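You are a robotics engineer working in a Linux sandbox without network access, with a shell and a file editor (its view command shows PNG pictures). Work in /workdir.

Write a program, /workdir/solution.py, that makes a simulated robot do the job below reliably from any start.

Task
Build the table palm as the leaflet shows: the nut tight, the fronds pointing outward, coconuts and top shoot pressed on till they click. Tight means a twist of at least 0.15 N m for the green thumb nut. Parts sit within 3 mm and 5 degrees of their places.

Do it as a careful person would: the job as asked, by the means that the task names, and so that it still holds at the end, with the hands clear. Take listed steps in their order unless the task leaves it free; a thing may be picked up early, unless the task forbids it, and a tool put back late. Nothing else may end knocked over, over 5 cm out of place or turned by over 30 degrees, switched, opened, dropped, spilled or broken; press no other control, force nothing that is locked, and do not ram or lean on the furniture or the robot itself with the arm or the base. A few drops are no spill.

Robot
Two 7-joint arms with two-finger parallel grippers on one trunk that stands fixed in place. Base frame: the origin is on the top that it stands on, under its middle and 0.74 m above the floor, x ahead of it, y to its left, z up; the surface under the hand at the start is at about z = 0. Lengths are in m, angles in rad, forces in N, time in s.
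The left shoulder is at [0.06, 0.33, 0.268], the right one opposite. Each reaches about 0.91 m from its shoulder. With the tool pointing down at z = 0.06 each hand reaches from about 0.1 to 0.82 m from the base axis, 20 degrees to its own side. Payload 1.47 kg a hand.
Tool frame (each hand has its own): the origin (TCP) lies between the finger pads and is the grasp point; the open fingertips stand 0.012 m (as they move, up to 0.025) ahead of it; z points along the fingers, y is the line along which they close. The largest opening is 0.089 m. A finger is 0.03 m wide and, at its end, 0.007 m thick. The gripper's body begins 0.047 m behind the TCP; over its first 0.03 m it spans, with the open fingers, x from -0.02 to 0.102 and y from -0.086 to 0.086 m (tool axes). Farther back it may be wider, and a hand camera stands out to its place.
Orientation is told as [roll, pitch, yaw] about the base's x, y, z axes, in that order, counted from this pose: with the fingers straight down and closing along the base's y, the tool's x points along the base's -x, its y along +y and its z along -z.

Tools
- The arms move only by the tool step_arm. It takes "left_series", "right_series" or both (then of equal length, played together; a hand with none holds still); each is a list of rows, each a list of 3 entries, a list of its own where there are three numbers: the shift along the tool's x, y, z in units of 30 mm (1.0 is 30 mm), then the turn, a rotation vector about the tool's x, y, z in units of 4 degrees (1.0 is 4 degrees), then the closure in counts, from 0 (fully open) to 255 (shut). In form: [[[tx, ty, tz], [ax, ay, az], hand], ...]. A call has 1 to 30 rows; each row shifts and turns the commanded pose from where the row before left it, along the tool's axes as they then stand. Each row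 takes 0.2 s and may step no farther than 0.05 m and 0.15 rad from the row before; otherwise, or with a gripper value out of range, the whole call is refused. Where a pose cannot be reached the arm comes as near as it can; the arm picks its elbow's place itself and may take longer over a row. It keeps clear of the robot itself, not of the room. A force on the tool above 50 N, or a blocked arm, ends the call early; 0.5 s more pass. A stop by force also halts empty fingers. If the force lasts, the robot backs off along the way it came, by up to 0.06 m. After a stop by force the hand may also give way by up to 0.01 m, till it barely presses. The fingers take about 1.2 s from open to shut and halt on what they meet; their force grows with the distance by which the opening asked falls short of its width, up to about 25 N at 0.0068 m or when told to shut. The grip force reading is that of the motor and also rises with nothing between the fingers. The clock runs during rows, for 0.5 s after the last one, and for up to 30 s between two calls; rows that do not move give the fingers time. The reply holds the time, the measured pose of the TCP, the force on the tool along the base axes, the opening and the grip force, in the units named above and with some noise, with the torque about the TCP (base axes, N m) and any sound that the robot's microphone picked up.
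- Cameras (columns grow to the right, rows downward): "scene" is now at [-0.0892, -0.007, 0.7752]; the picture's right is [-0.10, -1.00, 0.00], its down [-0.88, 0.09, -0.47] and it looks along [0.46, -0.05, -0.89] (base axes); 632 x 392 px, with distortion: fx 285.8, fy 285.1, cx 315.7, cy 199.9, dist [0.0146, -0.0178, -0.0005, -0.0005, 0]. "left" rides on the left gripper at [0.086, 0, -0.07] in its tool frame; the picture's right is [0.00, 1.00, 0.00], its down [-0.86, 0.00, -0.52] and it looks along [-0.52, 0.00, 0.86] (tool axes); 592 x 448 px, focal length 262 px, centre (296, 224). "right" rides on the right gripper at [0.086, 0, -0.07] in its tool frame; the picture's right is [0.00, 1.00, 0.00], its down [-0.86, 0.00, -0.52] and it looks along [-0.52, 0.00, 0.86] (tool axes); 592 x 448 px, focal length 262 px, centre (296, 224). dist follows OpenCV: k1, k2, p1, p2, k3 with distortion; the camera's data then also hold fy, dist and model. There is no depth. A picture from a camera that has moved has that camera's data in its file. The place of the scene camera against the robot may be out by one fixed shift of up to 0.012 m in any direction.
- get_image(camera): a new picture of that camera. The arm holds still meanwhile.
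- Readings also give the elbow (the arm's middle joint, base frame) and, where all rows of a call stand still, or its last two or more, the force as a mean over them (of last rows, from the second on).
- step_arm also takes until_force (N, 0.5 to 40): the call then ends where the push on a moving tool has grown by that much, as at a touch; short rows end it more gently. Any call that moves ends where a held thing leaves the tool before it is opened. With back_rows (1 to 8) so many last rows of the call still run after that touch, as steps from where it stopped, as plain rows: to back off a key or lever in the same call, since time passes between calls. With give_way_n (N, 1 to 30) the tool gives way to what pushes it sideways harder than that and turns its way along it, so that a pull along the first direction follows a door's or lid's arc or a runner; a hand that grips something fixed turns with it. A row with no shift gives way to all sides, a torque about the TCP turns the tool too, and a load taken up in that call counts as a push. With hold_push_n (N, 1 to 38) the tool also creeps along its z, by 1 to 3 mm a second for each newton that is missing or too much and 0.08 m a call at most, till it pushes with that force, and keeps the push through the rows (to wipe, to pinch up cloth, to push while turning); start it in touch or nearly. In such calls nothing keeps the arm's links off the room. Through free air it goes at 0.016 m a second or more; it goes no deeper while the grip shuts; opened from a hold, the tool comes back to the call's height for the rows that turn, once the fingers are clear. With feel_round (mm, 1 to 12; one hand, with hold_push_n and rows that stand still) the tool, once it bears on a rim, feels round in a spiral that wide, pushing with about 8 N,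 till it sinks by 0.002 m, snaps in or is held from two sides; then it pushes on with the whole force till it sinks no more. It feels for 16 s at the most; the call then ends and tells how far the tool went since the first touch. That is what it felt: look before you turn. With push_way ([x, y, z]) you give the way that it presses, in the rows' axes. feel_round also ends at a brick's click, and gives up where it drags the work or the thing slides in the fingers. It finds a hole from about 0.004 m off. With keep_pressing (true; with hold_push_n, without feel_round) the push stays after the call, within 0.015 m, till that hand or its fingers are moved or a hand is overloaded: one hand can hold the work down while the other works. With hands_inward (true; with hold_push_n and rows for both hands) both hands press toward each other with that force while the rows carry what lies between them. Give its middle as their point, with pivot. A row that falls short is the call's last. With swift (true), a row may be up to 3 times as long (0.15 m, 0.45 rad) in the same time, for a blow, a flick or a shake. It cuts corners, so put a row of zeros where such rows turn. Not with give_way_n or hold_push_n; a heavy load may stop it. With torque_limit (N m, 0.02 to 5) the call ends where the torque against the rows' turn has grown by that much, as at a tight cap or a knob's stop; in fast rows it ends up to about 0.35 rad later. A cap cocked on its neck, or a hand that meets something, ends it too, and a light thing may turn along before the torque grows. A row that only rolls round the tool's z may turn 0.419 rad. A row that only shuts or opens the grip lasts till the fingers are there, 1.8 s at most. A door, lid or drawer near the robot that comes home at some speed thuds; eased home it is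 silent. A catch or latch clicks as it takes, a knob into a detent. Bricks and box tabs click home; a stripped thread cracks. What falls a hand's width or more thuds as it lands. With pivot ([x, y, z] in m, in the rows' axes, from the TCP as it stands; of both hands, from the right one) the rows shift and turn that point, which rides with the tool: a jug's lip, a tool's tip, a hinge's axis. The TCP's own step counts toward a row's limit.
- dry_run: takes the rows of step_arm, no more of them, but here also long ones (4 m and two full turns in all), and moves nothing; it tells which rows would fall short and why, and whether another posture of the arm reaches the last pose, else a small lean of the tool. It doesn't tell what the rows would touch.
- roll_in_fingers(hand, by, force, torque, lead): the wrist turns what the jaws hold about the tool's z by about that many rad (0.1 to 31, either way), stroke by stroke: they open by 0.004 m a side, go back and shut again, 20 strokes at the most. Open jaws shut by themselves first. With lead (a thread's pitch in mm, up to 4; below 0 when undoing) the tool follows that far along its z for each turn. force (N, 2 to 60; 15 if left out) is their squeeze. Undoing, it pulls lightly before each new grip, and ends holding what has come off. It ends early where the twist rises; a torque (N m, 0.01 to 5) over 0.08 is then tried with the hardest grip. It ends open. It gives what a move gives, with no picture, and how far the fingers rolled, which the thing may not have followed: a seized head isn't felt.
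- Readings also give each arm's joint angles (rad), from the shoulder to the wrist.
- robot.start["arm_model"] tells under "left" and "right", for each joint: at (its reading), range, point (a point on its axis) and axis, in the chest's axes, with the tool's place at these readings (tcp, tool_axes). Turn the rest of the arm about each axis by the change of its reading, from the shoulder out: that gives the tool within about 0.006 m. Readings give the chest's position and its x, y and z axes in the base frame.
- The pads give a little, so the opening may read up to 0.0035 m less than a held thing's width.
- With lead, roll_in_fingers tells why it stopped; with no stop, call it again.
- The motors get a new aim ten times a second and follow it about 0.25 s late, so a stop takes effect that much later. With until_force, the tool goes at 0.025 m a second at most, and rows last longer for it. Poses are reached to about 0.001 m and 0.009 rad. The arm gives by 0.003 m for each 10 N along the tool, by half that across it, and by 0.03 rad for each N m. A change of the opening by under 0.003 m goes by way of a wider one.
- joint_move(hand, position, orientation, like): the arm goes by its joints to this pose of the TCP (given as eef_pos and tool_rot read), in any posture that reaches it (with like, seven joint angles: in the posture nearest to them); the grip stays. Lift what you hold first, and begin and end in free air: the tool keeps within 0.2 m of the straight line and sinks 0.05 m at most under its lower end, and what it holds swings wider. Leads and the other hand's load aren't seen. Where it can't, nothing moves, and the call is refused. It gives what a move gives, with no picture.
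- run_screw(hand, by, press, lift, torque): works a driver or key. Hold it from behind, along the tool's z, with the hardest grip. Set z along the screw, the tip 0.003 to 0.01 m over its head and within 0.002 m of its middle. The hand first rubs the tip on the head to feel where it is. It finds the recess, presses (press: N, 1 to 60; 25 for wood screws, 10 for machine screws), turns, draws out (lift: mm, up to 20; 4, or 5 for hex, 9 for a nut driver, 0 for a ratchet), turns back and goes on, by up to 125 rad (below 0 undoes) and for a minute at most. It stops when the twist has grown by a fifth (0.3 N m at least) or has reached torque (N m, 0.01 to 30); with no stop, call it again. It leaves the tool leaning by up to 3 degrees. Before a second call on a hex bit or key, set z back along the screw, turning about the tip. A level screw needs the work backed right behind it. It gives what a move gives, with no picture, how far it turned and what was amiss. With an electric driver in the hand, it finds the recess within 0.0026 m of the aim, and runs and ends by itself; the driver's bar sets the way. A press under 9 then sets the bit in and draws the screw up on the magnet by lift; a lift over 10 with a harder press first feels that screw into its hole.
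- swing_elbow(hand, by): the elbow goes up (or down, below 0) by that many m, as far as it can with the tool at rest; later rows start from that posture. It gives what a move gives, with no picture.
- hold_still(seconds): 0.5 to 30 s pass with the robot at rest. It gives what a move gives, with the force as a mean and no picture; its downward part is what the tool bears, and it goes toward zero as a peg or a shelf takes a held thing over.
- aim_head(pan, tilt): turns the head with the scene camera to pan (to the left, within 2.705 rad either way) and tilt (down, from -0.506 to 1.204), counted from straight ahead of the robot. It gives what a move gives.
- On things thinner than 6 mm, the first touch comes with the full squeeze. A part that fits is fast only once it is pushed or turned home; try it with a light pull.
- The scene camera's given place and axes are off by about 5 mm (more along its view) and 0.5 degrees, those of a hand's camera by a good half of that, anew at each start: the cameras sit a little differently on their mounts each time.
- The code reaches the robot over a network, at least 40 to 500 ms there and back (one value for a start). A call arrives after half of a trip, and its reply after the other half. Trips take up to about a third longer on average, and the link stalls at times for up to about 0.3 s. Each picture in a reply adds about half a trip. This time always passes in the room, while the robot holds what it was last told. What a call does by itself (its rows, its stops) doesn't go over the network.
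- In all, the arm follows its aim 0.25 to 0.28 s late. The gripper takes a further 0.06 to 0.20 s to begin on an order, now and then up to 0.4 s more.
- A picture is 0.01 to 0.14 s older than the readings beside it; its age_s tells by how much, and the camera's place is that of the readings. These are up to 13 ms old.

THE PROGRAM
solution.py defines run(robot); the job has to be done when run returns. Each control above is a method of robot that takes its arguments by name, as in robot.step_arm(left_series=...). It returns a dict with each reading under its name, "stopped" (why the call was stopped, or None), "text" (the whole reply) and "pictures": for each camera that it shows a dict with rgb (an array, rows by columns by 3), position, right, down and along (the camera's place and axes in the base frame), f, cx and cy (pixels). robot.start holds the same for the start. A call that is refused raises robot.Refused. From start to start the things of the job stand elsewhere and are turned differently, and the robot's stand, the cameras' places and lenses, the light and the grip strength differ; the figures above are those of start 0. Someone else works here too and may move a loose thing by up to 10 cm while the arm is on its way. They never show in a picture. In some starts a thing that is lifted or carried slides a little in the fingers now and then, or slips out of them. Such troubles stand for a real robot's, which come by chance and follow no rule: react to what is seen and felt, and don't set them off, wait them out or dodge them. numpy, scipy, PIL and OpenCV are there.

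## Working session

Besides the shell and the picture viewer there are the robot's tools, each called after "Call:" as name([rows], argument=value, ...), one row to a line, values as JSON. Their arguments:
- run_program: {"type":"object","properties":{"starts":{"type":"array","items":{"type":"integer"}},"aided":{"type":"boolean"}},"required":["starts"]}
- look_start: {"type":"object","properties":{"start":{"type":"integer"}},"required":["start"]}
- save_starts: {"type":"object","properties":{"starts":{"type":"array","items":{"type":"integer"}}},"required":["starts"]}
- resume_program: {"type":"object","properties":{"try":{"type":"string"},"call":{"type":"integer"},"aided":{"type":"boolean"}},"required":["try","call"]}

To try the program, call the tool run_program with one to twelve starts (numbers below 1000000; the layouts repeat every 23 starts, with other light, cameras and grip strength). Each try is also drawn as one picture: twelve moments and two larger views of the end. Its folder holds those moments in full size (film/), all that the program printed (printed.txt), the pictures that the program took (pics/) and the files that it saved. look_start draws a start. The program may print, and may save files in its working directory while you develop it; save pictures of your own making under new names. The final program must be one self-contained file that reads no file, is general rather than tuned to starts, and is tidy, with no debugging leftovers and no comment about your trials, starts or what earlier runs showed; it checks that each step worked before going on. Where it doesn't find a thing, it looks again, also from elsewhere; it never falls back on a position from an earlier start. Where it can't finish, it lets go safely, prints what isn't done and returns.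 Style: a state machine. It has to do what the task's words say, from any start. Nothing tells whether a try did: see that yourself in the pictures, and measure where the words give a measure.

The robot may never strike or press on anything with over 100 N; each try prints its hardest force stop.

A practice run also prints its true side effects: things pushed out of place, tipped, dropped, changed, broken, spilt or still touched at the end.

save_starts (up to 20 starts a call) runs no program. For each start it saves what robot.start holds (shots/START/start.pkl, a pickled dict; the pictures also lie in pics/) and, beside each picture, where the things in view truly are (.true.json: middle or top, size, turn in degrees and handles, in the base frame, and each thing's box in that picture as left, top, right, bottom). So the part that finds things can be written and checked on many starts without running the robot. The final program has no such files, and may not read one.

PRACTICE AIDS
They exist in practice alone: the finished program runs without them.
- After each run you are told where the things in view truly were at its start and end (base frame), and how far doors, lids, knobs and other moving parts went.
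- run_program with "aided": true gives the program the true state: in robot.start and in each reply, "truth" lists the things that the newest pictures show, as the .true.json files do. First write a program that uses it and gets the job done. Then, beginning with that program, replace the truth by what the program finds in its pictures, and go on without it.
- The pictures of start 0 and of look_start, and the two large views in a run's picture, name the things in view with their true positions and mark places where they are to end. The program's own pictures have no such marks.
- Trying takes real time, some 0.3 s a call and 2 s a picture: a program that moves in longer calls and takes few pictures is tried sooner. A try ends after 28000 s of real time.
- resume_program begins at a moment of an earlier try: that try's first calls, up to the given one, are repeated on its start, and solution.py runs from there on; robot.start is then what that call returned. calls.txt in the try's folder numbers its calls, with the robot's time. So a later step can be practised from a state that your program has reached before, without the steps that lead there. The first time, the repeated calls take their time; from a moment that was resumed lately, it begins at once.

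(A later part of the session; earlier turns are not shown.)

```bash
cd /workdir/dev; cat src/j_plan.py src/h_table.py
```

```text
# ---------------------------------------------------------------- ways to hold a part

@dataclass(eq=False)
class Grip:
    """Where the fingers close on a shape (mm, degrees): about `centre`, along the y axis as turned by `axes`.

    The fingertips go `depth` past the centre but stay above `floor`; `slides` move them along the tool's x.
    As they close, the fingers may right the part by one of the `rolls`."""
    centre: tuple
    width: float
    floor: float
    tilts: tuple
    slides: tuple = (0,)
    spin_step: float = 15
    depth: float = 6
    mounts: bool = True
    cost: float = 0.0
    axes: np.ndarray = field(default_factory=turn)
    rolls: tuple = (0,)


def carrying(centre, width, spin_step=30, slides=(0,), **more):
    """A grip from any side that serves to move or turn a part, but not to mount it."""
    return Grip(centre, width, 1.8, tuple(range(-180, 180, 15)), slides, spin_step, mounts=False, **more)


LEANING = tuple(range(-30, 61, 10))
GRIPS = {
    **{ring: [Grip((0, 0, 11.4), width, 1.8, (-27, -31, -35, -37, 54), (-9, 3, 6), 30), carrying((0, 0, 11.4), width)]
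       for ring, width in zip(RINGS, (50.2, 42.2, 34.8))},
    COLLAR: [Grip((0, 0, 20), 21.6, 11, (0, -12, 12, -24, 24, -34, 45), (-7, 0, 7), depth=8),
             carrying((0, 0, 20), 21.6), carrying((0, 0, 4), 69.6, depth=4)],
    CROWN: [Grip((0, 0, 21), 28, 15.8, (0, -10, 10, -22, 22, -34, 34), (-9, -4, 0, 4, 9)),
            carrying((0, 0, 7), 84.8, cost=2)],
    NUT: [Grip((0, 0, 13), 25.2, 3, (0,), depth=7), carrying((0, 0, 13), 25.2, depth=4)],
    COCONUT: [Grip((0, 0, 16), 20.4, 9.5, LEANING, (-7, 0, 7)), carrying((0, 0, 16), 20.4, 15)],
    SHOOT: [Grip((0, 0, 30), 19, 9, LEANING, (-7, 0, 7), 60, 10), carrying((0, 0, 8), 13.6, 15, (-9, 0, 9)),
            carrying((0, 0, 34), 19, 60, (-9, 0, 9))],
    FROND: [Grip((-1, 0, 31), 5.8, 0, (-32, 32), (-10, 10), 180, 3, rolls=(0, -16, 16)),
            Grip((0, 0, 23), 9.2, 14.5, (-10, 0, 10), (0,), 180, 7, cost=2),
            carrying((0, 0, 16), 5.8, 180, (-9, 0, 9), depth=5, rolls=(0, -22, 22)),
            carrying((53, 0, 44.2), 8, 180, axes=turn(y=5 * DEG) @ turn(x=-90 * DEG), cost=0.3, rolls=(0, -20, 20)),
            carrying((53, 0, 42), 31.4, 180, cost=1.5)]}
UNSEEN_BULK = {FROND: [np.vstack([grid((x,), (-width, width), heights) for x, width, heights in (
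    (0, 0.1, (28, 31)), (10, 2.9, (31, 33.5)), (18, 5.3, (34, 38)), (34, 10.2, (40, 43)))]) * MM]}


@dataclass(eq=False)
class Hold:
    """A pose of the tool in a part's frame. Holds of one family differ only by the part's symmetry."""
    grip: Grip
    pose: np.ndarray
    cost: float
    family: tuple
    opening: float = 0.0
    misread: np.ndarray = None
    merit: float = 0.0
    failures: int = 0

    @property
    def width(self):
        return self.grip.width * MM

    @property
    def centre(self):
        return np.multiply(self.grip.centre, MM)

    def agrees_with(self, gap):
        return max(self.width - 7 * MM, 2 * MM) < gap < self.width + 6.5 * MM


def holds(grip, lying=None):
    """The ways to apply a grip, the fingertips as deep as its floor and the table under a part `lying` so allow."""
    found, width = [], grip.width * MM
    corners = grid((-0.0155, 0.0155), (-width / 2 - 0.007, width / 2 + 0.007), (0,))
    origin = shift(*np.multiply(grip.centre, MM)) @ grip.axes
    for spun, tilt in itertools.product(np.arange(0, 360, grip.spin_step), grip.tilts):
        centred = origin @ tool_pose((0, 0, 0), spun * DEG, tilt * DEG)
        limits, awkward = [(centred, grip.floor * MM)] if centred[2, 2] < -0.3 else [], 0.0
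        if lying is not None:
            world = lying @ centred
            if world[2, 2] > -0.4 or abs(world[2, 1]) > 0.45:
                continue
            limits.append((world, 1.8 * MM))
            awkward = 1.2 * (1 + world[2, 2]) + 3 * abs(world[2, 1])
        for slide in grip.slides:
            ends = corners - (slide * MM, 0, 0)
            depth = min([grip.depth * MM] + [(carry(pose, ends)[:, 2].min() - floor) / -pose[2, 2] for pose, floor in limits])
            if depth > 1.4 * MM:
                cost = grip.cost + 0.25 * (grip.depth - depth / MM) + 0.03 * abs(slide) + awkward
                family = (grip.centre, grip.mounts, tilt, slide, spun if grip.spin_step == 180 else 0)
                found.append(Hold(grip, centred @ shift(-slide * MM, 0, depth - fingertip(width)), cost, family))
    return found


@lru_cache(maxsize=None)
def shape_points(shape):
    return skin(shape.solids + UNSEEN_BULK.get(shape, []), 2.5 * MM)


def points_of(parts):
    return np.vstack([np.zeros((0, 3))] + [carry(part.pose, shape_points(part.shape)) for part in parts])


def hand_distance(tool, gap, points, way=(0, 0, 0), enough=5 * MM):
    """About how near the hand comes to these points, at this pose and while it moves straight from it by `way`."""
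    local = np.float32(tool[:3, :3].T) @ np.float32(points - tool[:3, 3]).T
    nearest = enough
    for solid in hand_solids(round(gap, 4)):
        swept = np.vstack([solid, solid + way @ tool[:3, :3]])
        near = local
        for axis, low, high in zip(range(3), swept.min(0) - enough, swept.max(0) + enough):
            near = near[:, (near[axis] > low) & (near[axis] < high)]
        if near.size:
            faces = ConvexHull(swept).equations
            nearest = min(nearest, (faces[:, :3] @ near + faces[:, 3:]).max(0).min())
        if nearest < 0:
            break
    return nearest


def fits(shape, hold):
    """Whether the fingers reach the gripped faces without meeting the rest of the part."""
    return hand_distance(hold.pose, hold.width + 1.2 * MM, shape_points(shape)) > 0


def hands_agree(giving, taking):
    """Whether two hands can hold a part together, and each draw straight back from it."""
    if angle_between(giving.pose[:3, 2], taking.pose[:3, 2]) < 55 * DEG:
        return False
    for moving, resting in ((taking, giving), (giving, taking)):
        points = carry(resting.pose, np.vstack(hand_points(round(resting.width, 3))))
        for gap in (moving.width, min(moving.width + WIDE, OPEN)):
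            if hand_distance(moving.pose, gap, points, -STAND_OFF * moving.pose[:3, 2]) < 3.5 * MM:
                return False
    return True


# ---------------------------------------------------------------- planning a part's way to its seat

WIDE, NARROW, STAND_OFF, FAR_OFF = 14 * MM, 7 * MM, 40 * MM, 110 * MM
MOST_CHANGES = 3


def way_up(tool):
    """The steepest way up on which the pads slide along what lies between them."""
    return unit(UP - tool[2, 1] * tool[:3, 1])


@dataclass(eq=False)
class Step:
    """Take, put down, hand over or mount: by which arm and hold, where the part is then, and what follows."""
    kind: str
    cost: float
    arm: Arm
    hold: Hold
    pose: np.ndarray
    then: "Step" = None
    way_out: np.ndarray = None

    @property
    def tool(self):
        return self.pose @ self.hold.pose

    @property
    def length(self):
        return 1 + (self.then.length if self.then else 0)

    def followed_by(self, step):
        self.then, self.cost = step, self.cost + step.cost
        return self

    def likeness(self, other):
        same_turn = norm(spin(self.tool @ inverse(other.tool))) < 30 * DEG
        return ((self.arm is other.arm) * (0.4 + 1.5 * same_turn) + 0.4 * (self.hold.grip is other.hold.grip)
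                + 0.8 * (self.hold.family == other.hold.family))


def cheapest(steps):
    return min(filter(None, steps), key=lambda step: step.cost, default=None)


def first_found(steps):
    return next(filter(None, steps), None)


class Planner:
    """Finds the steps that bring a part to one of these seats or, with no seats, to a free place on the table."""

    def __init__(self, table, part, seats=()):
        self.table, self.part, self.shape, self.seats = table, part, part.shape, np.array(seats)
        self.others = [other for other in table.parts if other is not part]
        self.built = [other for other in self.others if other.state == "built"]
        self.ground = Relief(table.clutter, table.feet)
        self.loose, self.all = table.relief(part, *self.built), table.relief(part)
        self.known = {}

    def first_step(self):
        return first_found(self.take(self.part.pose, changes) for changes in range(MOST_CHANGES + 1))

    def next_step(self, arm, hold):
        return first_found(self.onward(arm, hold, changes) for changes in range(MOST_CHANGES + 1))

    def can_take(self):
        return any(self.takes(self.part.pose))

    def remembered(self, key, work, *arguments):
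            self.known[key] = work(*arguments)

    def burdened(self, step):
        """The step, made dearer by its likeness to those that have failed."""
        step.cost += sum(step.likeness(failed) for failed in self.part.failures)
        return step

    def surroundings(self, pose):
        points = np.vstack([points_of(self.others), skin([TRUNK_PLATE], 0.005)])
        return points[norm(points[:, :2] - pose[:2, 3]) < 0.3]

    def clear_way(self, step, lying):
        """Finds the opening and the way by which the hand gets to the part `lying` so, and out with it."""
        tool, hold, own = step.tool, step.hold, carry(lying, shape_points(self.shape))
        near = self.remembered(lying.tobytes(), self.surroundings, lying)
        gaps = [min(hold.width + play, OPEN) for play in (WIDE, NARROW)]
        ways = STAND_OFF * way_up(tool), -0.05 * tool[:3, 2], -0.11 * tool[:3, 2]
        for (narrow, gap), (number, way) in itertools.product(enumerate(gaps), enumerate(ways)):
            passed = np.array([shift(*share * way) @ tool for share in np.linspace(0, 1, 5)])
            if (self.ground.hand_clearance(passed, gap).min() > 0
                    and (own[:, 2].min() > 0.04 or self.all.clearance(own + way, 0) > 0)
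                    and self.all.hand_clearance(passed[-1:], gap)[0] > 0
                    and hand_distance(tool, gap, own, way) > 1 * MM and hand_distance(tool, gap, near, way) > 1.2 * MM
                    and np.isfinite(self.table.judge(step.arm, passed[-1:], gap, self.all)[0])):
                hold.opening, step.way_out, step.cost = gap, way, step.cost + 0.8 * narrow + 0.5 * number
                return True
        return False

    def takes(self, lying, mounting_only=False):
        """Yields the ways to take the part `lying` so: the best of each family and arm, best first."""
        options, plugged = [], lying[2, 2] > np.cos(6 * DEG)
        for grip in GRIPS[self.shape]:
            for roll in grip.rolls if grip.mounts or not mounting_only else ():
                centre = shift(*np.multiply(grip.centre, MM))
                pose = lying @ centre @ turn(x=roll * DEG) @ inverse(centre)
                if roll and (plugged or carry(pose, self.shape.corners)[:, 2].min() < -5 * MM):
                    continue
                applied = [hold for hold in holds(grip, pose) if fits(self.shape, hold)]
                for arm in self.table.arms if applied else ():
                    tools = pose @ np.array([hold.pose for hold in applied])
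                    costs = self.table.judge(arm, tools, applied[0].width + NARROW, self.ground)
                    costs += (0.3 if grip.mounts else 0.1) * abs(roll)
                    options += [self.burdened(Step("take", cost + hold.cost, arm, copy.copy(hold), pose))
                                for cost, hold in zip(costs, applied) if np.isfinite(cost)]
        served = set()
        for step in sorted(options, key=lambda option: option.cost):
            if (step.arm, step.hold.family) not in served and self.clear_way(step, lying):
                served.add((step.arm, step.hold.family))
                yield step

    def take(self, pose, changes):
        """The best take from which the part gets there with so many changes of hold."""
        best, successes = None, 0
        for step in self.takes(pose, len(self.seats) and not changes):
            if best and (step.cost > best.cost + 1 or successes > (2 if changes else 12)):
                break
            onward = self.remembered((step.arm, step.hold.family, changes), self.onward, step.arm, step.hold, changes)
            if onward:
                best, successes = cheapest([best, step.followed_by(onward)]), successes + 1
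        return best

    def onward(self, arm, hold, changes):
        if not len(self.seats):
            return self.put_down(arm, hold)
        if not changes:
            return self.mount(arm, hold) if hold.grip.mounts else None
        return cheapest([self.put_down(arm, hold, changes), self.hand_over(arm, hold, changes)])

    def mount(self, arm, hold):
        tools = self.seats @ hold.pose
        above = shift(z=ROD_TOP + 0.03 - min(self.seats[0][2, 3], 0.17))
        costs = self.table.judge(arm, tools, hold.width + NARROW, self.loose)
        costs = (costs + self.table.judge(arm, above @ tools, hold.width, self.loose)) / 2 + 1.5 * (1 + tools[:, 2, 2])
        if self.shape is FROND:
            leaves = carry(self.seats, FROND.middle)
            costs += sum(3 * np.maximum(1 - norm(leaves[:, :2] - other.middle[:2]) / 0.16, 0)
                         for other in self.others if other.state == "loose")
        points = self.remembered("built", points_of, self.built)
        steps = [self.burdened(Step("mount", cost, arm, hold, seat)) for cost, seat in zip(costs, self.seats)
                 if np.isfinite(cost)]
        best = None
        for step in sorted(steps, key=lambda option: option.cost):
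            if best and best.cost <= step.cost:
                break
            room = hand_distance(step.tool, hold.width, points, 0.03 * UP, 6 * MM)
            if room > 0:
                room = min(room, 1 * MM + hand_distance(step.tool, hold.width + NARROW, points, 0.03 * UP))
            if room > (2 * MM if hold.misread is None else 0.5 * MM):
                step.cost += 0.12 * (6 - room / MM) ** 2
                best = cheapest([best, step])
        return best

    def free_spots(self):
        """Clear places on the table, near the palm but not under its fronds."""
        blocked = (np.maximum(self.all.heights, self.all.columns) > 0) | ~self.table.top
        room = ndimage.distance_transform_edt(~blocked) * CELL - self.shape.radius
        spots = MAP_CORNER + (np.argwhere(room[::5, ::5] > 0.012) * 5 + 0.5) * CELL
        distances = norm(spots - self.built[0].pose[:2, 3])
        costs = np.abs(distances - 0.27) * np.where(distances < 0.27, 8, 2) + 30 * np.maximum(0.06 - room[cells(spots)], 0)
        costs += sum(15 * np.maximum(0.27 - norm(spots - arm.shoulder[:2]), 0) for arm in self.table.arms)
        chosen = []
        for spot in spots[np.argsort(costs)]:
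            if len(chosen) < 6 and all(norm(spot - other) > 0.1 for other in chosen):
                chosen.append(spot)
        return chosen

    def put_down(self, arm, hold, changes=0):
< truncated lines 318-378 >
...ld.pose @ shift(z=-back)
            costs[left] += self.table.judge(hand, tools, OPEN, self.all) / 2 + 1.5 * np.maximum(tools[:, 2, 2] + 0.4, 0)
            costs[left] += np.where(self.all.hand_clearance(tools, OPEN) < 0.04, np.inf, 0)
        best = costs.argmin()
        if np.isinf(costs[best]):
            return None
        step = Step("hand over", costs[best] + 2 + taking.cost, other, copy.copy(taking), poses[best])
        step.way_out = -STAND_OFF * step.tool[:3, 2]
        return step

@dataclass(eq=False)
class Part:
    """Its state is "loose", "held", "built" or, if it has turned out to be something else, "stranger"."""
    shape: Shape
    pose: np.ndarray
    state: str = "loose"
    score: float = 0.0
    confirmed: bool = False
    failures: list = field(default_factory=list)

    @property
    def middle(self):
        return carry(self.pose, self.shape.middle)

    @property
    def solids(self):
        return [carry(self.pose, solid) for solid in self.shape.solids]

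    @property
    def footprint(self):
        mask = np.zeros(MAP_CELLS, np.uint8)
        for solid in self.solids:
            mark_footprint(mask, solid)
        return mask > 0


TRUNK_PLATE = grid((-0.12, 0.076), (-0.03, 0.03), (0.075, 0.115))
LINK_RADIUS = 0.045
# What a hand keeps off, as ends and radius: for the left arm, from its own shoulder's foot or from the parked arm's.
OWN_FOOT = [((0, 0, 0), (0, 0, 0.163), 0.085), ((0, 0, 0), (0, 0, 0.3), 0.072)]
PARKED_ARM = [((0, 0, 0), (0, 0, 0.6), 0.081), ((0.062, 0.03, 0.273), (0.055, 0.031, 0.382), 0.071)]
MAST = [((-0.06, 0, 0.1), (-0.11, 0, 0.8), 0.025)]


def bulk(arm, load):
    """Points all over the hand and what it holds, in the tool's frame."""
    return np.vstack(hand_points(round(arm.gap, 2)) + (() if load is None else (load,)))


class Table:
    """All that is known of the things on the table, and how the arms get about among them."""

    def __init__(self, arms):
        self.arms, self.parts = arms, []
        self.clutter = np.zeros(MAP_CELLS, np.float32)
        self.top = np.zeros(MAP_CELLS, bool)
        self.feet = np.zeros(MAP_CELLS, np.float32)
        for arm in arms:
            self.feet[footprint(circle(0.064, 0, centre=arm.shoulder))] = 0.015
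            self.feet[footprint(circle(0.05, 0, centre=arm.shoulder))] = 0.33
        self.feet[footprint(circle(0.052, 0))] = 0.075
        self.feet[footprint(grid((-0.1, 0.02), (-0.02, 0.02), (0,)))] = 0.8
        self.columns = np.maximum(self.feet, footprint(TRUNK_PLATE) * np.float32(TRUNK_PLATE[:, 2].max()))

    def other(self, arm):
        return self.arms[arm is self.arms[0]]

    def those(self, state, shape=None):
        return [part for part in self.parts if part.state == state and shape in (None, part.shape)]

    def lacking(self):
        """How many parts of each shape are not known to be anywhere."""
        known = [part.shape for part in self.parts if part.state != "stranger"]
        return {shape: count - known.count(shape) for shape, count in KIT.items() if known.count(shape) < count}

    def map_clutter(self, scans):
        """Maps what the scans show besides the known parts and the robot."""
        layers = np.array([scan.heights_apart_from(self.parts, [other for other in scans if other is not scan])
                           for scan in scans])
        seen = np.isfinite(layers).any(0) & (widened(self.columns, 0.016) == 0)
        highest, usual = np.zeros((2,) + MAP_CELLS, np.float32)
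        highest[seen], usual[seen] = np.nanmax(layers[:, seen], 0), np.nanmedian(layers[:, seen], 0)
        hidden = widened(np.uint8(sum((part.footprint for part in self.parts), np.zeros(MAP_CELLS)) > 0), 0.012) > 0
        self.clutter = np.maximum(tall_things(highest, ~seen), low_things(usual, ~seen, hidden)) * ~hidden
        if self.parts:
            self.top |= footprint(np.array([part.middle for part in self.parts]), 0.04)

    def admit(self, part):
        """Adds a part that may so far have been mapped as clutter."""
        self.parts.append(part)
        self.clutter[(widened(np.uint8(part.footprint), 0.012) > 0) & (self.clutter < 0.061)] = 0

    def forget_strangers(self):
        """Turns them into clutter, among which a part may yet be found."""
        for part in self.those("stranger"):
            self.clutter = np.maximum(self.clutter, part.footprint * np.float32(np.vstack(part.solids)[:, 2].max()))
            self.parts.remove(part)

    def relief(self, *left_out):
        tops = [(solid[:, 2].max(), solid) for part in self.parts if part not in left_out and part.state != "held"
                for solid in part.solids]
        heights = np.zeros(MAP_CELLS, np.float32)
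        for top, corners in sorted(tops, key=first):
            mark_footprint(heights, corners, top)
        return Relief(np.maximum(heights, self.clutter), self.columns)

    def elbow_room(self, arm, poses, links, gap):
        """How far the hand and the links stay off the rest of the robot, the other arm parked."""
        hand, room = carry(poses, hand_outline(round(gap, 2))), np.full(len(poses), 0.1)
        for capsules, foot in ((OWN_FOOT, arm.shoulder), (PARKED_ARM, self.other(arm).shoulder), (MAST, np.zeros(3))):
            for points, girth in [(hand, 0)] + [(links, LINK_RADIUS)] * (capsules is not OWN_FOOT):
                local = (points - foot * (1, 1, 0)) * (1, arm.outward, 1)
                near = norm(local[..., :2]).min(1) < 0.25
                for start, end, radius in capsules if near.any() else ():
                    room[near] = np.minimum(room[near], distance_to_segment(local[near], start, end).min(1) - radius - girth)
        return room

    def judge(self, arm, poses, gap, relief):
        """A cost for each tool pose: infinite where it is out of reach or touches something."""
        costs = np.full(len(poses), np.inf)
        clear = np.nonzero(relief.hand_clearance(poses, gap) > 0.5 * MM)[0]
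        if len(clear):
            joints, room = arm.postures(poses[clear])
            clear, joints, room = clear[room > 0.03], joints[room > 0.03], room[room > 0.03]
        if len(clear):
            links = arm.links(joints)
            crowding = -self.elbow_room(arm, poses[clear], links, gap)
            strain = 4 * np.maximum(0.45 - room, 0) + 120 * np.maximum(crowding + 0.02, 0)
            strain += 0.1 * np.abs(joints[:, 6]) + 0.3 * np.maximum(np.abs(joints[:, 4]) - 0.8, 0)
            costs[clear] = np.where((crowding < 0) & (relief.arm_clearance(links) > 0), strain, np.inf)
        return costs

    def lifted(self, arm, poses, points, relief, level):
        """The poses raised to pass over everything (`level`: with no dip or slope), and how well the arm can take them."""
        line = poses[:, 2, 3].copy()
        needed = line - relief.clearance(carry(poses, points), 0.016) + 0.016
        for _ in range(3):
            needed = ndimage.maximum_filter1d(needed, 3)
            floor = np.maximum(needed, min(line[0], line[-1]) if level else line)
            poses[:, 2, 3] = np.minimum(np.maximum.accumulate(floor), np.maximum.accumulate(floor[::-1])[::-1])
            joints, room = arm.postures(poses)
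            links = arm.links(joints)
            lacking = np.maximum(-relief.arm_clearance(links), 0)
            if lacking.max() < 2 * MM and poses[:, 2, 3].max() < 0.55:
                return poses, min(room.min(), 10 * self.elbow_room(arm, poses, links, arm.gap).min())
            needed = np.where(lacking > 0, poses[:, 2, 3] + lacking + 5 * MM, needed)
        return poses, -np.inf

    def route(self, arm, goal, relief, load=None):
        """Poses that lead up, over everything and straight down to goal, or None."""
        points = bulk(arm, load)
        start, end = arm.polar(arm.aim, arm.joints[6]), arm.polar(goal, arm.postures(goal[None])[0][0, 6])
        detours = [[np.r_[radius, station[1:4], lean * station[4:]] for station in (start, end)]
                   for radius, lean in ((0.42, 0), (0.3, 1), (0.3, 0), (0.55, 1), (0.23, 1), (0.23, 0))]
        awkward = []
        for detour in [[]] + detours:
            poses = np.array([arm.aim] + arm.sweep([start, *detour, end]))
            poses, ease = self.lifted(arm, poses, points, relief, load is not None)
            path = [arm.aim]
            for pose in [*poses, goal] if np.isfinite(ease) else ():
                if norm(difference(pose, path[-1])) > 1e-4:
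                    path += straight(path[-1], pose, 0.045 if load is None else 0.035, 0.14)
            path = path[1:] or path
            if ease > 0 and arm.reaches(path):
                return path
            if -np.inf < ease <= 0:
                awkward.append((-ease, path))
        return next((path for _, path in sorted(awkward, key=first)[:3] if arm.reaches(path)), None)

    def perch(self, arm, pose):
        """The place high up, between the shoulder and a pose, where the arm can safely move by its joints."""
        _, bearing, _, twist, _, _ = arm.polar(pose)
        bearing = arm.outward * np.clip(arm.outward * bearing, -60 * DEG * self.other(arm).parked, 100 * DEG)
        return arm.from_polar(0.42, bearing, HIGH, np.clip(twist, -2.7, 2.7))

    def edge_toward(self, arm, goal, relief, load):
        """A straight way that touches nothing and brings the hand nearer to goal, or None."""
        points, gain = bulk(arm, load), goal[2, 3] - arm.aim[2, 3]
        ways = grid((-0.07, 0, 0.07), (-0.07, 0, 0.07), (0, gain / 3, gain))
        for way in sorted(ways[norm(ways) > 0.02], key=lambda way: norm(arm.aim[:3, 3] + way - goal[:3, 3])):
            passed = np.array(straight(arm.aim, shift(*way) @ arm.aim, 0.01))
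            path = straight(arm.aim, passed[-1])
            if (not way[:2].any() or relief.clearance(carry(passed, points), CELL).min() > 0) and arm.reaches(path):
                return path
        return None

    def rise(self, arm, load=None):
        """Brings the hand up to its perch, or near it."""
        for _ in range(6):
            perch, relief = self.perch(arm, arm.aim), self.relief()
            if arm.aim[2, 3] > HIGH - 0.03 and norm(arm.aim[:3, 3] - perch[:3, 3]) < 0.2:
                return
            path = self.route(arm, perch, relief, load) or self.edge_toward(arm, perch, relief, load)
            if path is None:
                break
            arm.play(path)
        raise Setback("the hand can't rise")

    def park(self, arm):
        if not arm.parked:
            self.rise(arm)
            arm.swing_to(arm.parking)

    def way_to(self, arm, goal, relief, load=None, bearable_drift=-1):
        """A route to goal, for which an arm that is parked, has wandered far or finds none first swings round."""
        path = None if arm.parked or arm.drift > 1.0 else self.route(arm, goal, relief, load)
        if path is None and (arm.parked or arm.drift > bearable_drift):
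            self.rise(arm, load)
            arm.swing_to(self.perch(arm, goal))
            path = self.route(arm, goal, relief, load)
        return path

    def vantage_points(self, arm, target, radius, distance, tilts, relief):
        """Tool poses from which the arm's camera sees a thing, and their costs."""
        sight = (LENS @ arm.mount)[:3] @ np.array([[0, 0], [-0.22, 0], [0.975, 0], [0, 1]])
        options = list(itertools.product(np.arange(0, 360, 24) * DEG, np.array(tilts) * DEG,
                                         np.array([1, 1.25, 1.6, 2.1]) * distance))
        poses = np.array([tool_pose(target, yaw, tilt) @ shift(*-(sight @ (far, 1))) for yaw, tilt, far in options])
        costs = self.judge(arm, poses, arm.gap, relief) + [2.5 * (far / distance - 1) for _, _, far in options]
        eyes = carry(poses, LENS[:3, 3])
        costs[~relief.open_sight(eyes, target, radius) | (relief.hand_clearance(poses, arm.gap) < 0.015)] = np.inf
        return poses, costs

    def views_of(self, arm, target, radius, distance, apart, tilts=(-25, -5, 20, 42)):
        """Yields pictures of a place, each from another side."""
        relief = self.relief()
        poses, costs = self.vantage_points(arm, target, radius, distance, tilts, relief)
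        sights = carry(poses, LENS[:3, 3]) - target
        twists = np.array([arm.polar(pose)[3] for pose in poses])
        while np.isfinite(costs).any():
            best = np.argmin(costs + 0.35 * np.abs(twists - arm.polar(arm.aim, arm.joints[6])[3]))
            path = self.way_to(arm, poses[best], relief, bearable_drift=0.5)
            costs[best] = np.inf
            if path is not None:
                arm.play(path, settle=2)
                costs += 6 * np.maximum(1 - angle_between(sights, sights[best]) / apart, 0)
                yield arm.look()

    def overviews_of(self, arm, target):
        return self.views_of(arm, target, 0.03, 0.3, 45 * DEG, (10, 25, 45))

    def scans_of(self, arm, place):
        """Yields scans of the table round a place, each from another side."""
        for view in self.overviews_of(arm, np.r_[place[:2], 0.02]):
            station, views = arm.aim, [view]
            inward = turn(z=heading(arm.shoulder - station[:3, 3]))
            for step in ((0, 0.05, 0), (0.05, 0, 0)):
                paths = (self.route(arm, shift(*carry(inward, step) * sign) @ station, self.relief()) for sign in (1, -1))
                path = next(filter(None, paths), None)
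                if path:
                    arm.play(path, settle=2)
                    views.append(arm.look())
            if len(views) == 3:
                yield Scan(views)


SURVEYS = [[(0.28, -50, 10), (0.28, 10, 10), (0.28, 70, 10), (0.54, 45, 22), (0.54, 3, 22), (0.54, -38, 22)],
           [(0.25, -25, 0), (0.25, 40, 0), (0.25, 105, 0), (0.58, 75, 32), (0.58, 25, 32), (0.58, -18, 32)],
           [(0.4, -45, 20), (0.4, 25, 20), (0.4, 95, 20), (0.66, 55, 42), (0.66, 12, 42), (0.66, -30, 42)]]
SURVEY_HEIGHT = 0.38


def survey(arms, stations):
    """Both hands pass over the table, side by side, and take three pictures at each station (radius, bearing, tilt)."""
    trios = []
    for arm in arms:
        arm.closure = 255
    mirrored = [station for _, ring in itertools.groupby(stations, lambda station: station[0])
                for station in list(ring)[::-1]]
    for pair in zip(stations, mirrored):
        views = {arm: [] for arm in arms}
        for offset in ((0, 0), (0, 0.06), (0.06, 0)):
            paths = {}
            for arm, (radius, bearing, tilt) in zip(arms, pair):
                bearing = arm.outward * bearing * DEG
                station = arm.from_polar(radius, bearing, SURVEY_HEIGHT, tilt=tilt * DEG)
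                paths[arm] = arm.arc(shift(*turn(z=bearing)[:2, :2] @ offset) @ station)
            play_together(paths, settle=2)
            for arm in arms:
                views[arm].append(arm.look())
        trios += [trio for trio in views.values() if norm(trio[0].eye - trio[2].eye) > 0.04]
    return trios
```

```bash
cd /workdir/dev; sed -n 315,380p src/j_plan.py; cat src/b_arm.py
```

```text
        return chosen

    def put_down(self, arm, hold, changes=0):
        """Where to put the part down so that it can be taken better; with no `changes`, just anywhere."""
        hand = carry(hold.pose, np.vstack(hand_solids(round(hold.width + NARROW, 4))))
        symmetry = self.shape.period or 15 * DEG
        for rest in self.shape.rests:
            downs = [carry(turn(z=angle), unit(np.array(rest, float))) for angle in np.arange(0, 6.28, symmetry)]
            down = max(downs, key=lambda down: down @ hold.pose[:3, 2] - 3 * abs(down @ hold.pose[:3, 1]))
            lie = self.shape.resting(down)
            if (rest is IN_RACK or down @ hold.pose[:3, 2] < 0.4 or abs(down @ hold.pose[:3, 1]) > 0.45
                    or carry(lie, hand)[:, 2].min() < 0.8 * MM):
                continue
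            for order, spot in enumerate(self.remembered("spots", self.free_spots)):
                poses = np.array([shift(*spot) @ turn(z=yaw * DEG) @ lie for yaw in range(0, 360, 20)])
                costs = self.table.judge(arm, poses @ hold.pose, hold.width + NARROW, self.all) + 0.2 * order
                for index in np.argsort(costs)[:min(3, np.isfinite(costs).sum())]:
                    step = Step("put down", costs[index] + 1, arm, hold, poses[index])
                    if not changes:
                        return step
                    again = self.remembered((step.pose.tobytes(), changes), self.take, step.pose, changes - 1)
                    if again:
                        return step.followed_by(again)
                if np.isfinite(costs).any() and (changes > 1 or order > 2):
                    break
        return None

    def hand_over(self, arm, hold, changes):
        if self.shape is COCONUT:
            return None
        other, steps = self.table.other(arm), []
        for taking in self.remembered("in the air", self.holds_in_the_air):
            if len(steps) < 3 and (taking.grip.mounts or changes > 1) and hands_agree(hold, taking):
                onward = self.remembered((other, taking.family, changes - 1), self.onward, other, taking, changes - 1)
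                meeting = onward and self.meeting(arm, hold, taking)
                if meeting:
                    steps.append(self.burdened(meeting.followed_by(onward)))
        return cheapest(steps)

    def holds_in_the_air(self):
        found = []
        for hold in sorted((hold for grip in GRIPS[self.shape] for hold in holds(grip)), key=lambda hold: hold.cost):
            hold.opening = min(hold.width + WIDE, OPEN)
            if fits(self.shape, hold) and hand_distance(hold.pose, hold.opening, shape_points(self.shape),
                                                        -STAND_OFF * hold.pose[:3, 2]) > 1.5 * MM:
                found.append(hold)
        return found

    def meeting(self, arm, giving, taking):
        """Where in the air one arm best holds the part for the other."""
        other, one, two = self.table.other(arm), giving.pose[:3, 2], taking.pose[:3, 2]
        across = unit(one - two)
        between = unit(one + two) if norm(one + two) > 0.1 else unit(np.cross(across, giving.pose[:3, 1] + 0.01))
        level = frame(axes=Rotation.align_vectors([(0, -arm.outward, 0), (0, 0, -1)], [across, between])[0].as_matrix())
        poses = np.array([shift(*place) @ turn(z=yaw * DEG) @ turn(x=lean * DEG) @ turn(y=swing * DEG) @ level
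                          @ shift(*-self.shape.middle)
                          for place in grid((0.3, 0.4, 0.5), (0,), (0.25, 0.36))
                          for yaw in (-30, 0, 30) for lean in (-20, 0, 20) for swing in range(-90, 91, 30)])
        costs = np.zeros(len(poses))
        for back, (hand, hold) in itertools.product((0, FAR_OFF), ((arm, giving), (other, taking))):
            left = np.isfinite(costs)
            if not left.any():
                return None
            tools = poses[left] @ hold.pose @ shift(z=-back)
            costs[left] += self.table.judge(hand, tools, OPEN, self.all) / 2 + 1.5 * np.maximum(tools[:, 2, 2] + 0.4, 0)
            costs[left] += np.where(self.all.hand_clearance(tools, OPEN) < 0.04, np.inf, 0)

# ---------------------------------------------------------------- arms

OPEN, SHUT = 0.0885, 0.0
ROWS_PER_CALL = 30
HIGH = 0.4
PLAIN_RANGE = np.array([[-4, 4], [-1.2, 4], [-4, 4], [0.45, 4], [-2.35, 2.35], [0.1, 4], [-2.95, 2.95]])


def fingertip(gap):
    """How far the fingertips stand ahead of the TCP at this opening."""
    return np.interp(gap, [0, .008, .019, .037, .054, .072, .0885],
                     [.0238, .0243, .0244, .0236, .0214, .0175, .0113])


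class Arm:
    """One arm: its kinematics, the pose it was last told, and its moves."""

    def __init__(self, robot, side):
        self.robot, self.side, self.readings = robot, side, robot.start
        model = robot.start["arm_model"][side]
        chest = frame(robot.start["chest position"], np.transpose(robot.start["chest axes"]))
        self.rest = np.array(model["at"])
        self.limits = np.clip(model["range"], PLAIN_RANGE[:, :1], PLAIN_RANGE[:, 1:])
        self.axes = unit(np.array(model["axis"]) @ chest[:3, :3].T)
        self.pivots = carry(chest, model["point"])
        self.rest_pose = chest @ frame(model["tcp"], Rotation.from_matrix(np.transpose(model["tool_axes"])).as_matrix())
        self.shoulder = self.pivots[0]
        self.outward = np.sign(self.shoulder[1])
        self.bias = np.zeros(3)
        self.mount = np.eye(4)
        self.closure, self.heard = 0, []
        self.aim, self.aim_weight = self.pose, 1

    @property
    def pose(self):
        axes = Rotation.from_euler("xyz", self.readings[self.side + "_tool_rot"]).as_matrix()
        return frame(self.bias + self.readings[self.side + "_eef_pos"], axes @ DOWNWARD)

    @property
    def joints(self):
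        return np.array(self.readings[self.side + "_joint angles"])

    @property
    def gap(self):
        return self.readings[self.side + "_finger_gap"]

    @property
    def force(self):
        return np.array(self.readings[self.side + "_ft_force"])

    @property
    def twist(self):
        return self.polar(self.pose, self.joints[6])[3]

    @property
    def drift(self):
        """How far the joints have wandered from the plain posture, in which the elbow is on top."""
        return np.abs(self.joints - self.postures(self.pose[None])[0][0])[[2, 4, 5]].max()

    @property
    def parking(self):
        return self.from_polar(0.46, self.outward * 70 * DEG, HIGH)

    @property
    def parked(self):
        return norm(self.aim[:3, 3] - self.parking[:3, 3]) < 0.03

    def chain(self, joints):
        """Tool poses, joint axes and joint pivots for a stack of postures."""
        link = np.tile(np.eye(4), (len(joints), 1, 1))
        axes, pivots = [], []
        for axis, pivot, angles in zip(self.axes, self.pivots, (joints - self.rest).T):
            axes.append(link[:, :3, :3] @ axis)
            pivots.append(carry(link, pivot))
            hinge = np.tile(np.eye(4), (len(joints), 1, 1))
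            hinge[:, :3, :3] = Rotation.from_rotvec(np.outer(angles, axis)).as_matrix()
            hinge[:, :3, 3] = pivot - hinge[:, :3, :3] @ pivot
            link = link @ hinge
        return link @ self.rest_pose, np.stack(axes, 1), np.stack(pivots, 1)

    def links(self, joints):
        """Points along the forearm and the wrist, for a stack of postures."""
        poses, _, pivots = self.chain(joints)
        share = np.linspace(0, 1, 8)[:, None, None]
        spans = [(pivots[:, 3], pivots[:, 5]), (pivots[:, 5], poses[:, :3, 3] - 0.25 * poses[:, :3, 2])]
        return np.concatenate([start + share * (end - start) for start, end in spans]).swapaxes(0, 1)

    def postures(self, poses):
        """The plain postures for a stack of tool poses, and each one's room to its limits (below 0: out of reach)."""
        wrists = poses[:, :3, 3] - 0.15 * poses[:, :3, 2] - self.shoulder
        bearing = heading(wrists)
        twist = wrap(tool_angles(poses)[0] - bearing)
        lean = np.arcsin(np.clip(np.sum(poses[:, :2, 2] * unit(wrists[:, :2]), axis=1), -1, 1))
        zero = np.zeros(len(poses))
        lift = np.interp(norm(wrists[:, :2]), [0.2, 0.45, 0.72], [-0.5, 0.2, 0.9])
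        bend = np.interp(norm(wrists[:, :2]), [0.2, 0.45, 0.72], [2.9, 2.2, 1.0])
        joints = np.c_[-self.outward * bearing, lift, zero, bend, zero, np.pi - lift - bend - lean,
                       self.outward * twist]
        free = [0, 1, 3, 4, 5, 6]
        for _ in range(14):
            reached, axes, pivots = self.chain(joints)
            error = np.c_[poses[:, :3, 3] - reached[:, :3, 3],
                          0.3 * spin(poses[:, :3, :3] @ np.swapaxes(reached[:, :3, :3], 1, 2))]
            levers = np.concatenate([np.cross(axes, reached[:, None, :3, 3] - pivots), 0.3 * axes], 2)[:, free]
            normal = levers @ np.swapaxes(levers, 1, 2) + 1e-4 * np.eye(6)
            step = np.linalg.solve(normal, levers @ error[..., None])[..., 0]
            joints[:, free] += step / np.maximum(1, np.abs(step).max(1) / 0.5)[:, None]
        room = np.minimum(joints - self.limits[:, 0], self.limits[:, 1] - joints)
        return joints, np.where(norm(error) < 1 * MM, room.min(1), -1.0)

    def polar(self, pose, wound=None):
        """Radius, bearing and height about the shoulder, the hand's twist against that bearing, tilt and roll."""
        offset = pose[:3, 3] - self.shoulder
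        yaw, tilt, roll = tool_angles(pose)
        twist = yaw - heading(offset)
        near = 0.0 if wound is None else self.outward * wound
        return np.array([norm(offset[:2]), heading(offset), pose[2, 3], near + wrap(twist - near), tilt, roll])

    def from_polar(self, radius, bearing, height, twist=0.0, tilt=0.0, roll=0.0):
        x, y = self.shoulder[:2] + radius * np.array([np.cos(bearing), np.sin(bearing)])
        return tool_pose((x, y, height), bearing + twist, tilt, roll)

    def sweep(self, stations):
        """Poses that lead round the shoulder from one polar station through the others."""
        poses = []
        for start, end in zip(stations, stations[1:]):
            change = end - start
            length = norm(np.array([change[0], change[1] * max(start[0], end[0]), change[2]]))
            turning = max(abs(change[1] + change[3]), abs(change[3]), abs(change[1])) + norm(change[4:])
            count = int(max(1, np.ceil(length / 0.034), np.ceil(turning / 0.135)))
            poses += [self.from_polar(*(start + change * k / count)) for k in range(1, count + 1)]
        return poses

    def arc(self, goal):
        """Poses that lead to goal without winding the wrist past its ends."""
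        return self.sweep([self.polar(self.aim, self.joints[6]), self.polar(goal)])

    def rows(self, poses, start=None):
        rows, before = [], self.aim if start is None else start
        for pose in poses:
            step = inverse(before) @ pose
            rows.append([(step[:3, 3] / 0.03).tolist(), (spin(step) / (4 * DEG)).tolist(), self.closure])
            before = pose
        return rows

    def reaches(self, poses):
        """Whether the robot itself says that it can follow these poses."""
        stride = int(np.ceil(len(poses) / ROWS_PER_CALL))
        reply = self.robot.dry_run(**{self.side + "_series": self.rows(poses[::-1][::stride][::-1])})
        return not reply.get(self.side + " hand would fall short")

    def note(self, reply, aim=None):
        """Takes a reply in; without `aim` the commanded pose is unknown and is taken from the readings."""
        self.readings = reply
        self.heard += re.findall(r"\w+", " ".join(re.findall(r"heard:(.*)", reply["text"])))
        if aim is None:
            self.aim, self.aim_weight = self.pose, 1
        else:
            self.aim = aim
        return reply

    def play(self, poses, settle=1, **options):
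        """Follows the poses, a row each; gives the last reply."""
        poses = list(poses) + [poses[-1]] * settle
        for begin in range(0, len(poses), ROWS_PER_CALL):
            part = poses[begin:begin + ROWS_PER_CALL]
            reply = self.robot.step_arm(**{self.side + "_series": self.rows(part)}, **options)
            if spoilt(reply) or "hold_push_n" in options or "give_way_n" in options:
                return self.note(reply)
            self.note(reply, part[-1])
        if settle > 1 and norm(self.force) < 2.5:
            self.aim_weight = min(self.aim_weight + 1, 8)
            self.aim = nudged(self.aim, difference(self.pose, self.aim) / self.aim_weight)
        return reply

    def swing_to(self, goal):
        """Goes to goal by the joints, into the plain posture; where the robot finds no such way, round the shoulder."""
        orientation = Rotation.from_matrix(goal[:3, :3] @ DOWNWARD).as_euler("xyz")
        try:
            return self.note(self.robot.joint_move(hand=self.side, position=(goal[:3, 3] - self.bias).tolist(),
                                                   orientation=orientation.tolist(),
                                                   like=self.postures(goal[None])[0][0].tolist()))
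        except self.robot.Refused:
            return self.play(self.arc(goal))

    def glide(self, goal, step=0.03, **options):
        return self.play(straight(self.aim, goal, step), **options)

    def close_in(self, goal, force=5):
        """Goes straight to goal, the last bit from where the tool is measured to be. False if it meets something."""
        way = self.aim[:3, 3] - goal[:3, 3]
        for pose in (shift(*unit(way) * min(norm(way), 4 * MM)) @ goal, goal):
            reply = self.glide(pose, 5 * MM, settle=2, until_force=force)
            if spoilt(reply):
                return False
            self.aim = self.pose
        return True

    def move_by(self, way, step=0.01, **options):
        return self.glide(shift(*way) @ self.aim, step, **options)

    def roll(self, angle, rate, **options):
        """Turns the tool about its own z by `rate` a row."""
        count = max(1, int(np.ceil(abs(angle) / rate)))
        return self.play([self.aim @ turn(z=angle * k / count) for k in range(1, count + 1)], **options)

    def set_gap(self, gap):
        self.closure = 255 if gap <= SHUT else int(np.clip(round((0.0905 - gap) / 0.000358), 0, 255))
        return self.play([self.aim], settle=0)

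    def look(self):
        view = View(self.robot.get_image(camera=self.side)["pictures"][self.side], self)
        correction = 0.6 * np.clip(view.tool[:3, 3] - self.pose[:3, 3], -1.5 * MM, 1.5 * MM)
        self.bias, self.aim = self.bias + correction, shift(*correction) @ self.aim
        return view


def spoilt(reply):
    """Whether a move was stopped or fell short."""
    return bool(reply["stopped"]) or "out of reach" in reply["text"]


def play_together(paths, settle=1):
    """Moves both arms at once, each along its own poses."""
    length = max(len(poses) for poses in paths.values()) + settle
    paths = {arm: list(poses) + [poses[-1]] * (length - len(poses)) for arm, poses in paths.items()}
    for begin in range(0, length, ROWS_PER_CALL):
        parts = {arm: poses[begin:begin + ROWS_PER_CALL] for arm, poses in paths.items()}
        reply = next(iter(paths)).robot.step_arm(**{arm.side + "_series": arm.rows(parts[arm]) for arm in paths})
        for arm in paths:
            arm.note(reply, None if spoilt(reply) else parts[arm][-1])
        if spoilt(reply):
            return False
    return True
```

```bash
cd /workdir/dev; cat lg.sh u9.py u1.py; for s in 141 143 151; do echo == $s; grep -n TROUBLE /workdir/runs/025_start$s/log.txt | head -8 | cut -c1-200; done
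```

```text
#!/bin/bash
# lg.sh run_start from to : compact log lines
sed -n "$2,$3p" /workdir/runs/$1*/log.txt | sed -E -e 's/ step_arm//' -e 's/ cpu [0-9]+ [0-9:]+( [0-9]+MB)?//' -e 's/stopped in row ([0-9]+) \((left|right) hand\):/STOP\1/' -e 's/the force on the tool changed by as much.?/force/' -e "s/'until_force'/uf/" -e 's/, / /g' -e 's/  +/ /g' | cut -c1-${4:-190}
from t36 import *
from t26 import nm
d='/workdir/runs/'+sys.argv[1]
for n,J,v in states(d,'choose'):
    if n>=int(sys.argv[2]): break
T=J.table; shape=shape_due(T); seats=free_seats(T,shape)
for p in T.those('loose',shape):
    p.failures=[]; t=time.time(); pl=Planner(T,p,seats); q=pl.first_step(); print(p.shape.name,(p.middle*1000).round(),dev_name(q,shape) if q else None, q and (np.array(tool_angles(q.tool))/DEG).round(),'%.1fs'%(time.time()-t))
    for q in list(pl.takes(p.pose))[:8]: print('   ',nm(q,shape),(np.array(tool_angles(q.tool))/DEG).round())
from lib import *
d='/workdir/runs/'+sys.argv[1]; C=read_rec(d); last=C[0][2]
for n,(name,k,r) in enumerate(C):
    if name=='dry_run' and int(sys.argv[2])<=n<=int(sys.argv[3]):
        h='left' if 'left_series' in k else 'right'
        print(n,h,len(k[h+'_series']),'from',last[h+'_eef_pos'],np.round(last[h+'_joint angles'],2),{a:str(b)[:420] for a,b in r.items() if a not in('pictures','text','stopped')})
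    elif 'left_eef_pos' in r: last=r
== 141
860:!! TROUBLE Setback('no way to take the frond')
868:!! TROUBLE Setback('no way to take the frond')
876:!! TROUBLE Setback('no way to take the frond')
884:!! TROUBLE Setback('no way to take the frond')
892:!! TROUBLE Setback('no way to take the frond')
900:!! TROUBLE Setback('no way to take the frond')
908:!! TROUBLE Setback('no way to take the frond')
916:!! TROUBLE Setback('no way to take the frond')
== 143
911:!! TROUBLE Setback('no way there')
924:!! TROUBLE Setback('no way there')
937:!! TROUBLE Setback('no way there')
950:!! TROUBLE Setback('no way there')
963:!! TROUBLE Setback('no way there')
976:!! TROUBLE Setback('no way there')
989:!! TROUBLE Setback('no way there')
1002:!! TROUBLE Setback('no way there')
== 151
72:!! TROUBLE Setback('the part did not come up')
553:!! TROUBLE Setback('the grip failed')
849:!! TROUBLE Setback('the grip failed')
987:!! TROUBLE Setback('the grip failed')
1004:!! TROUBLE Setback('the grip failed')
1021:!! TROUBLE Setback('the grip failed')
1038:!! TROUBLE Setback('the grip failed')
1055:!! TROUBLE Setback('the grip failed')
```

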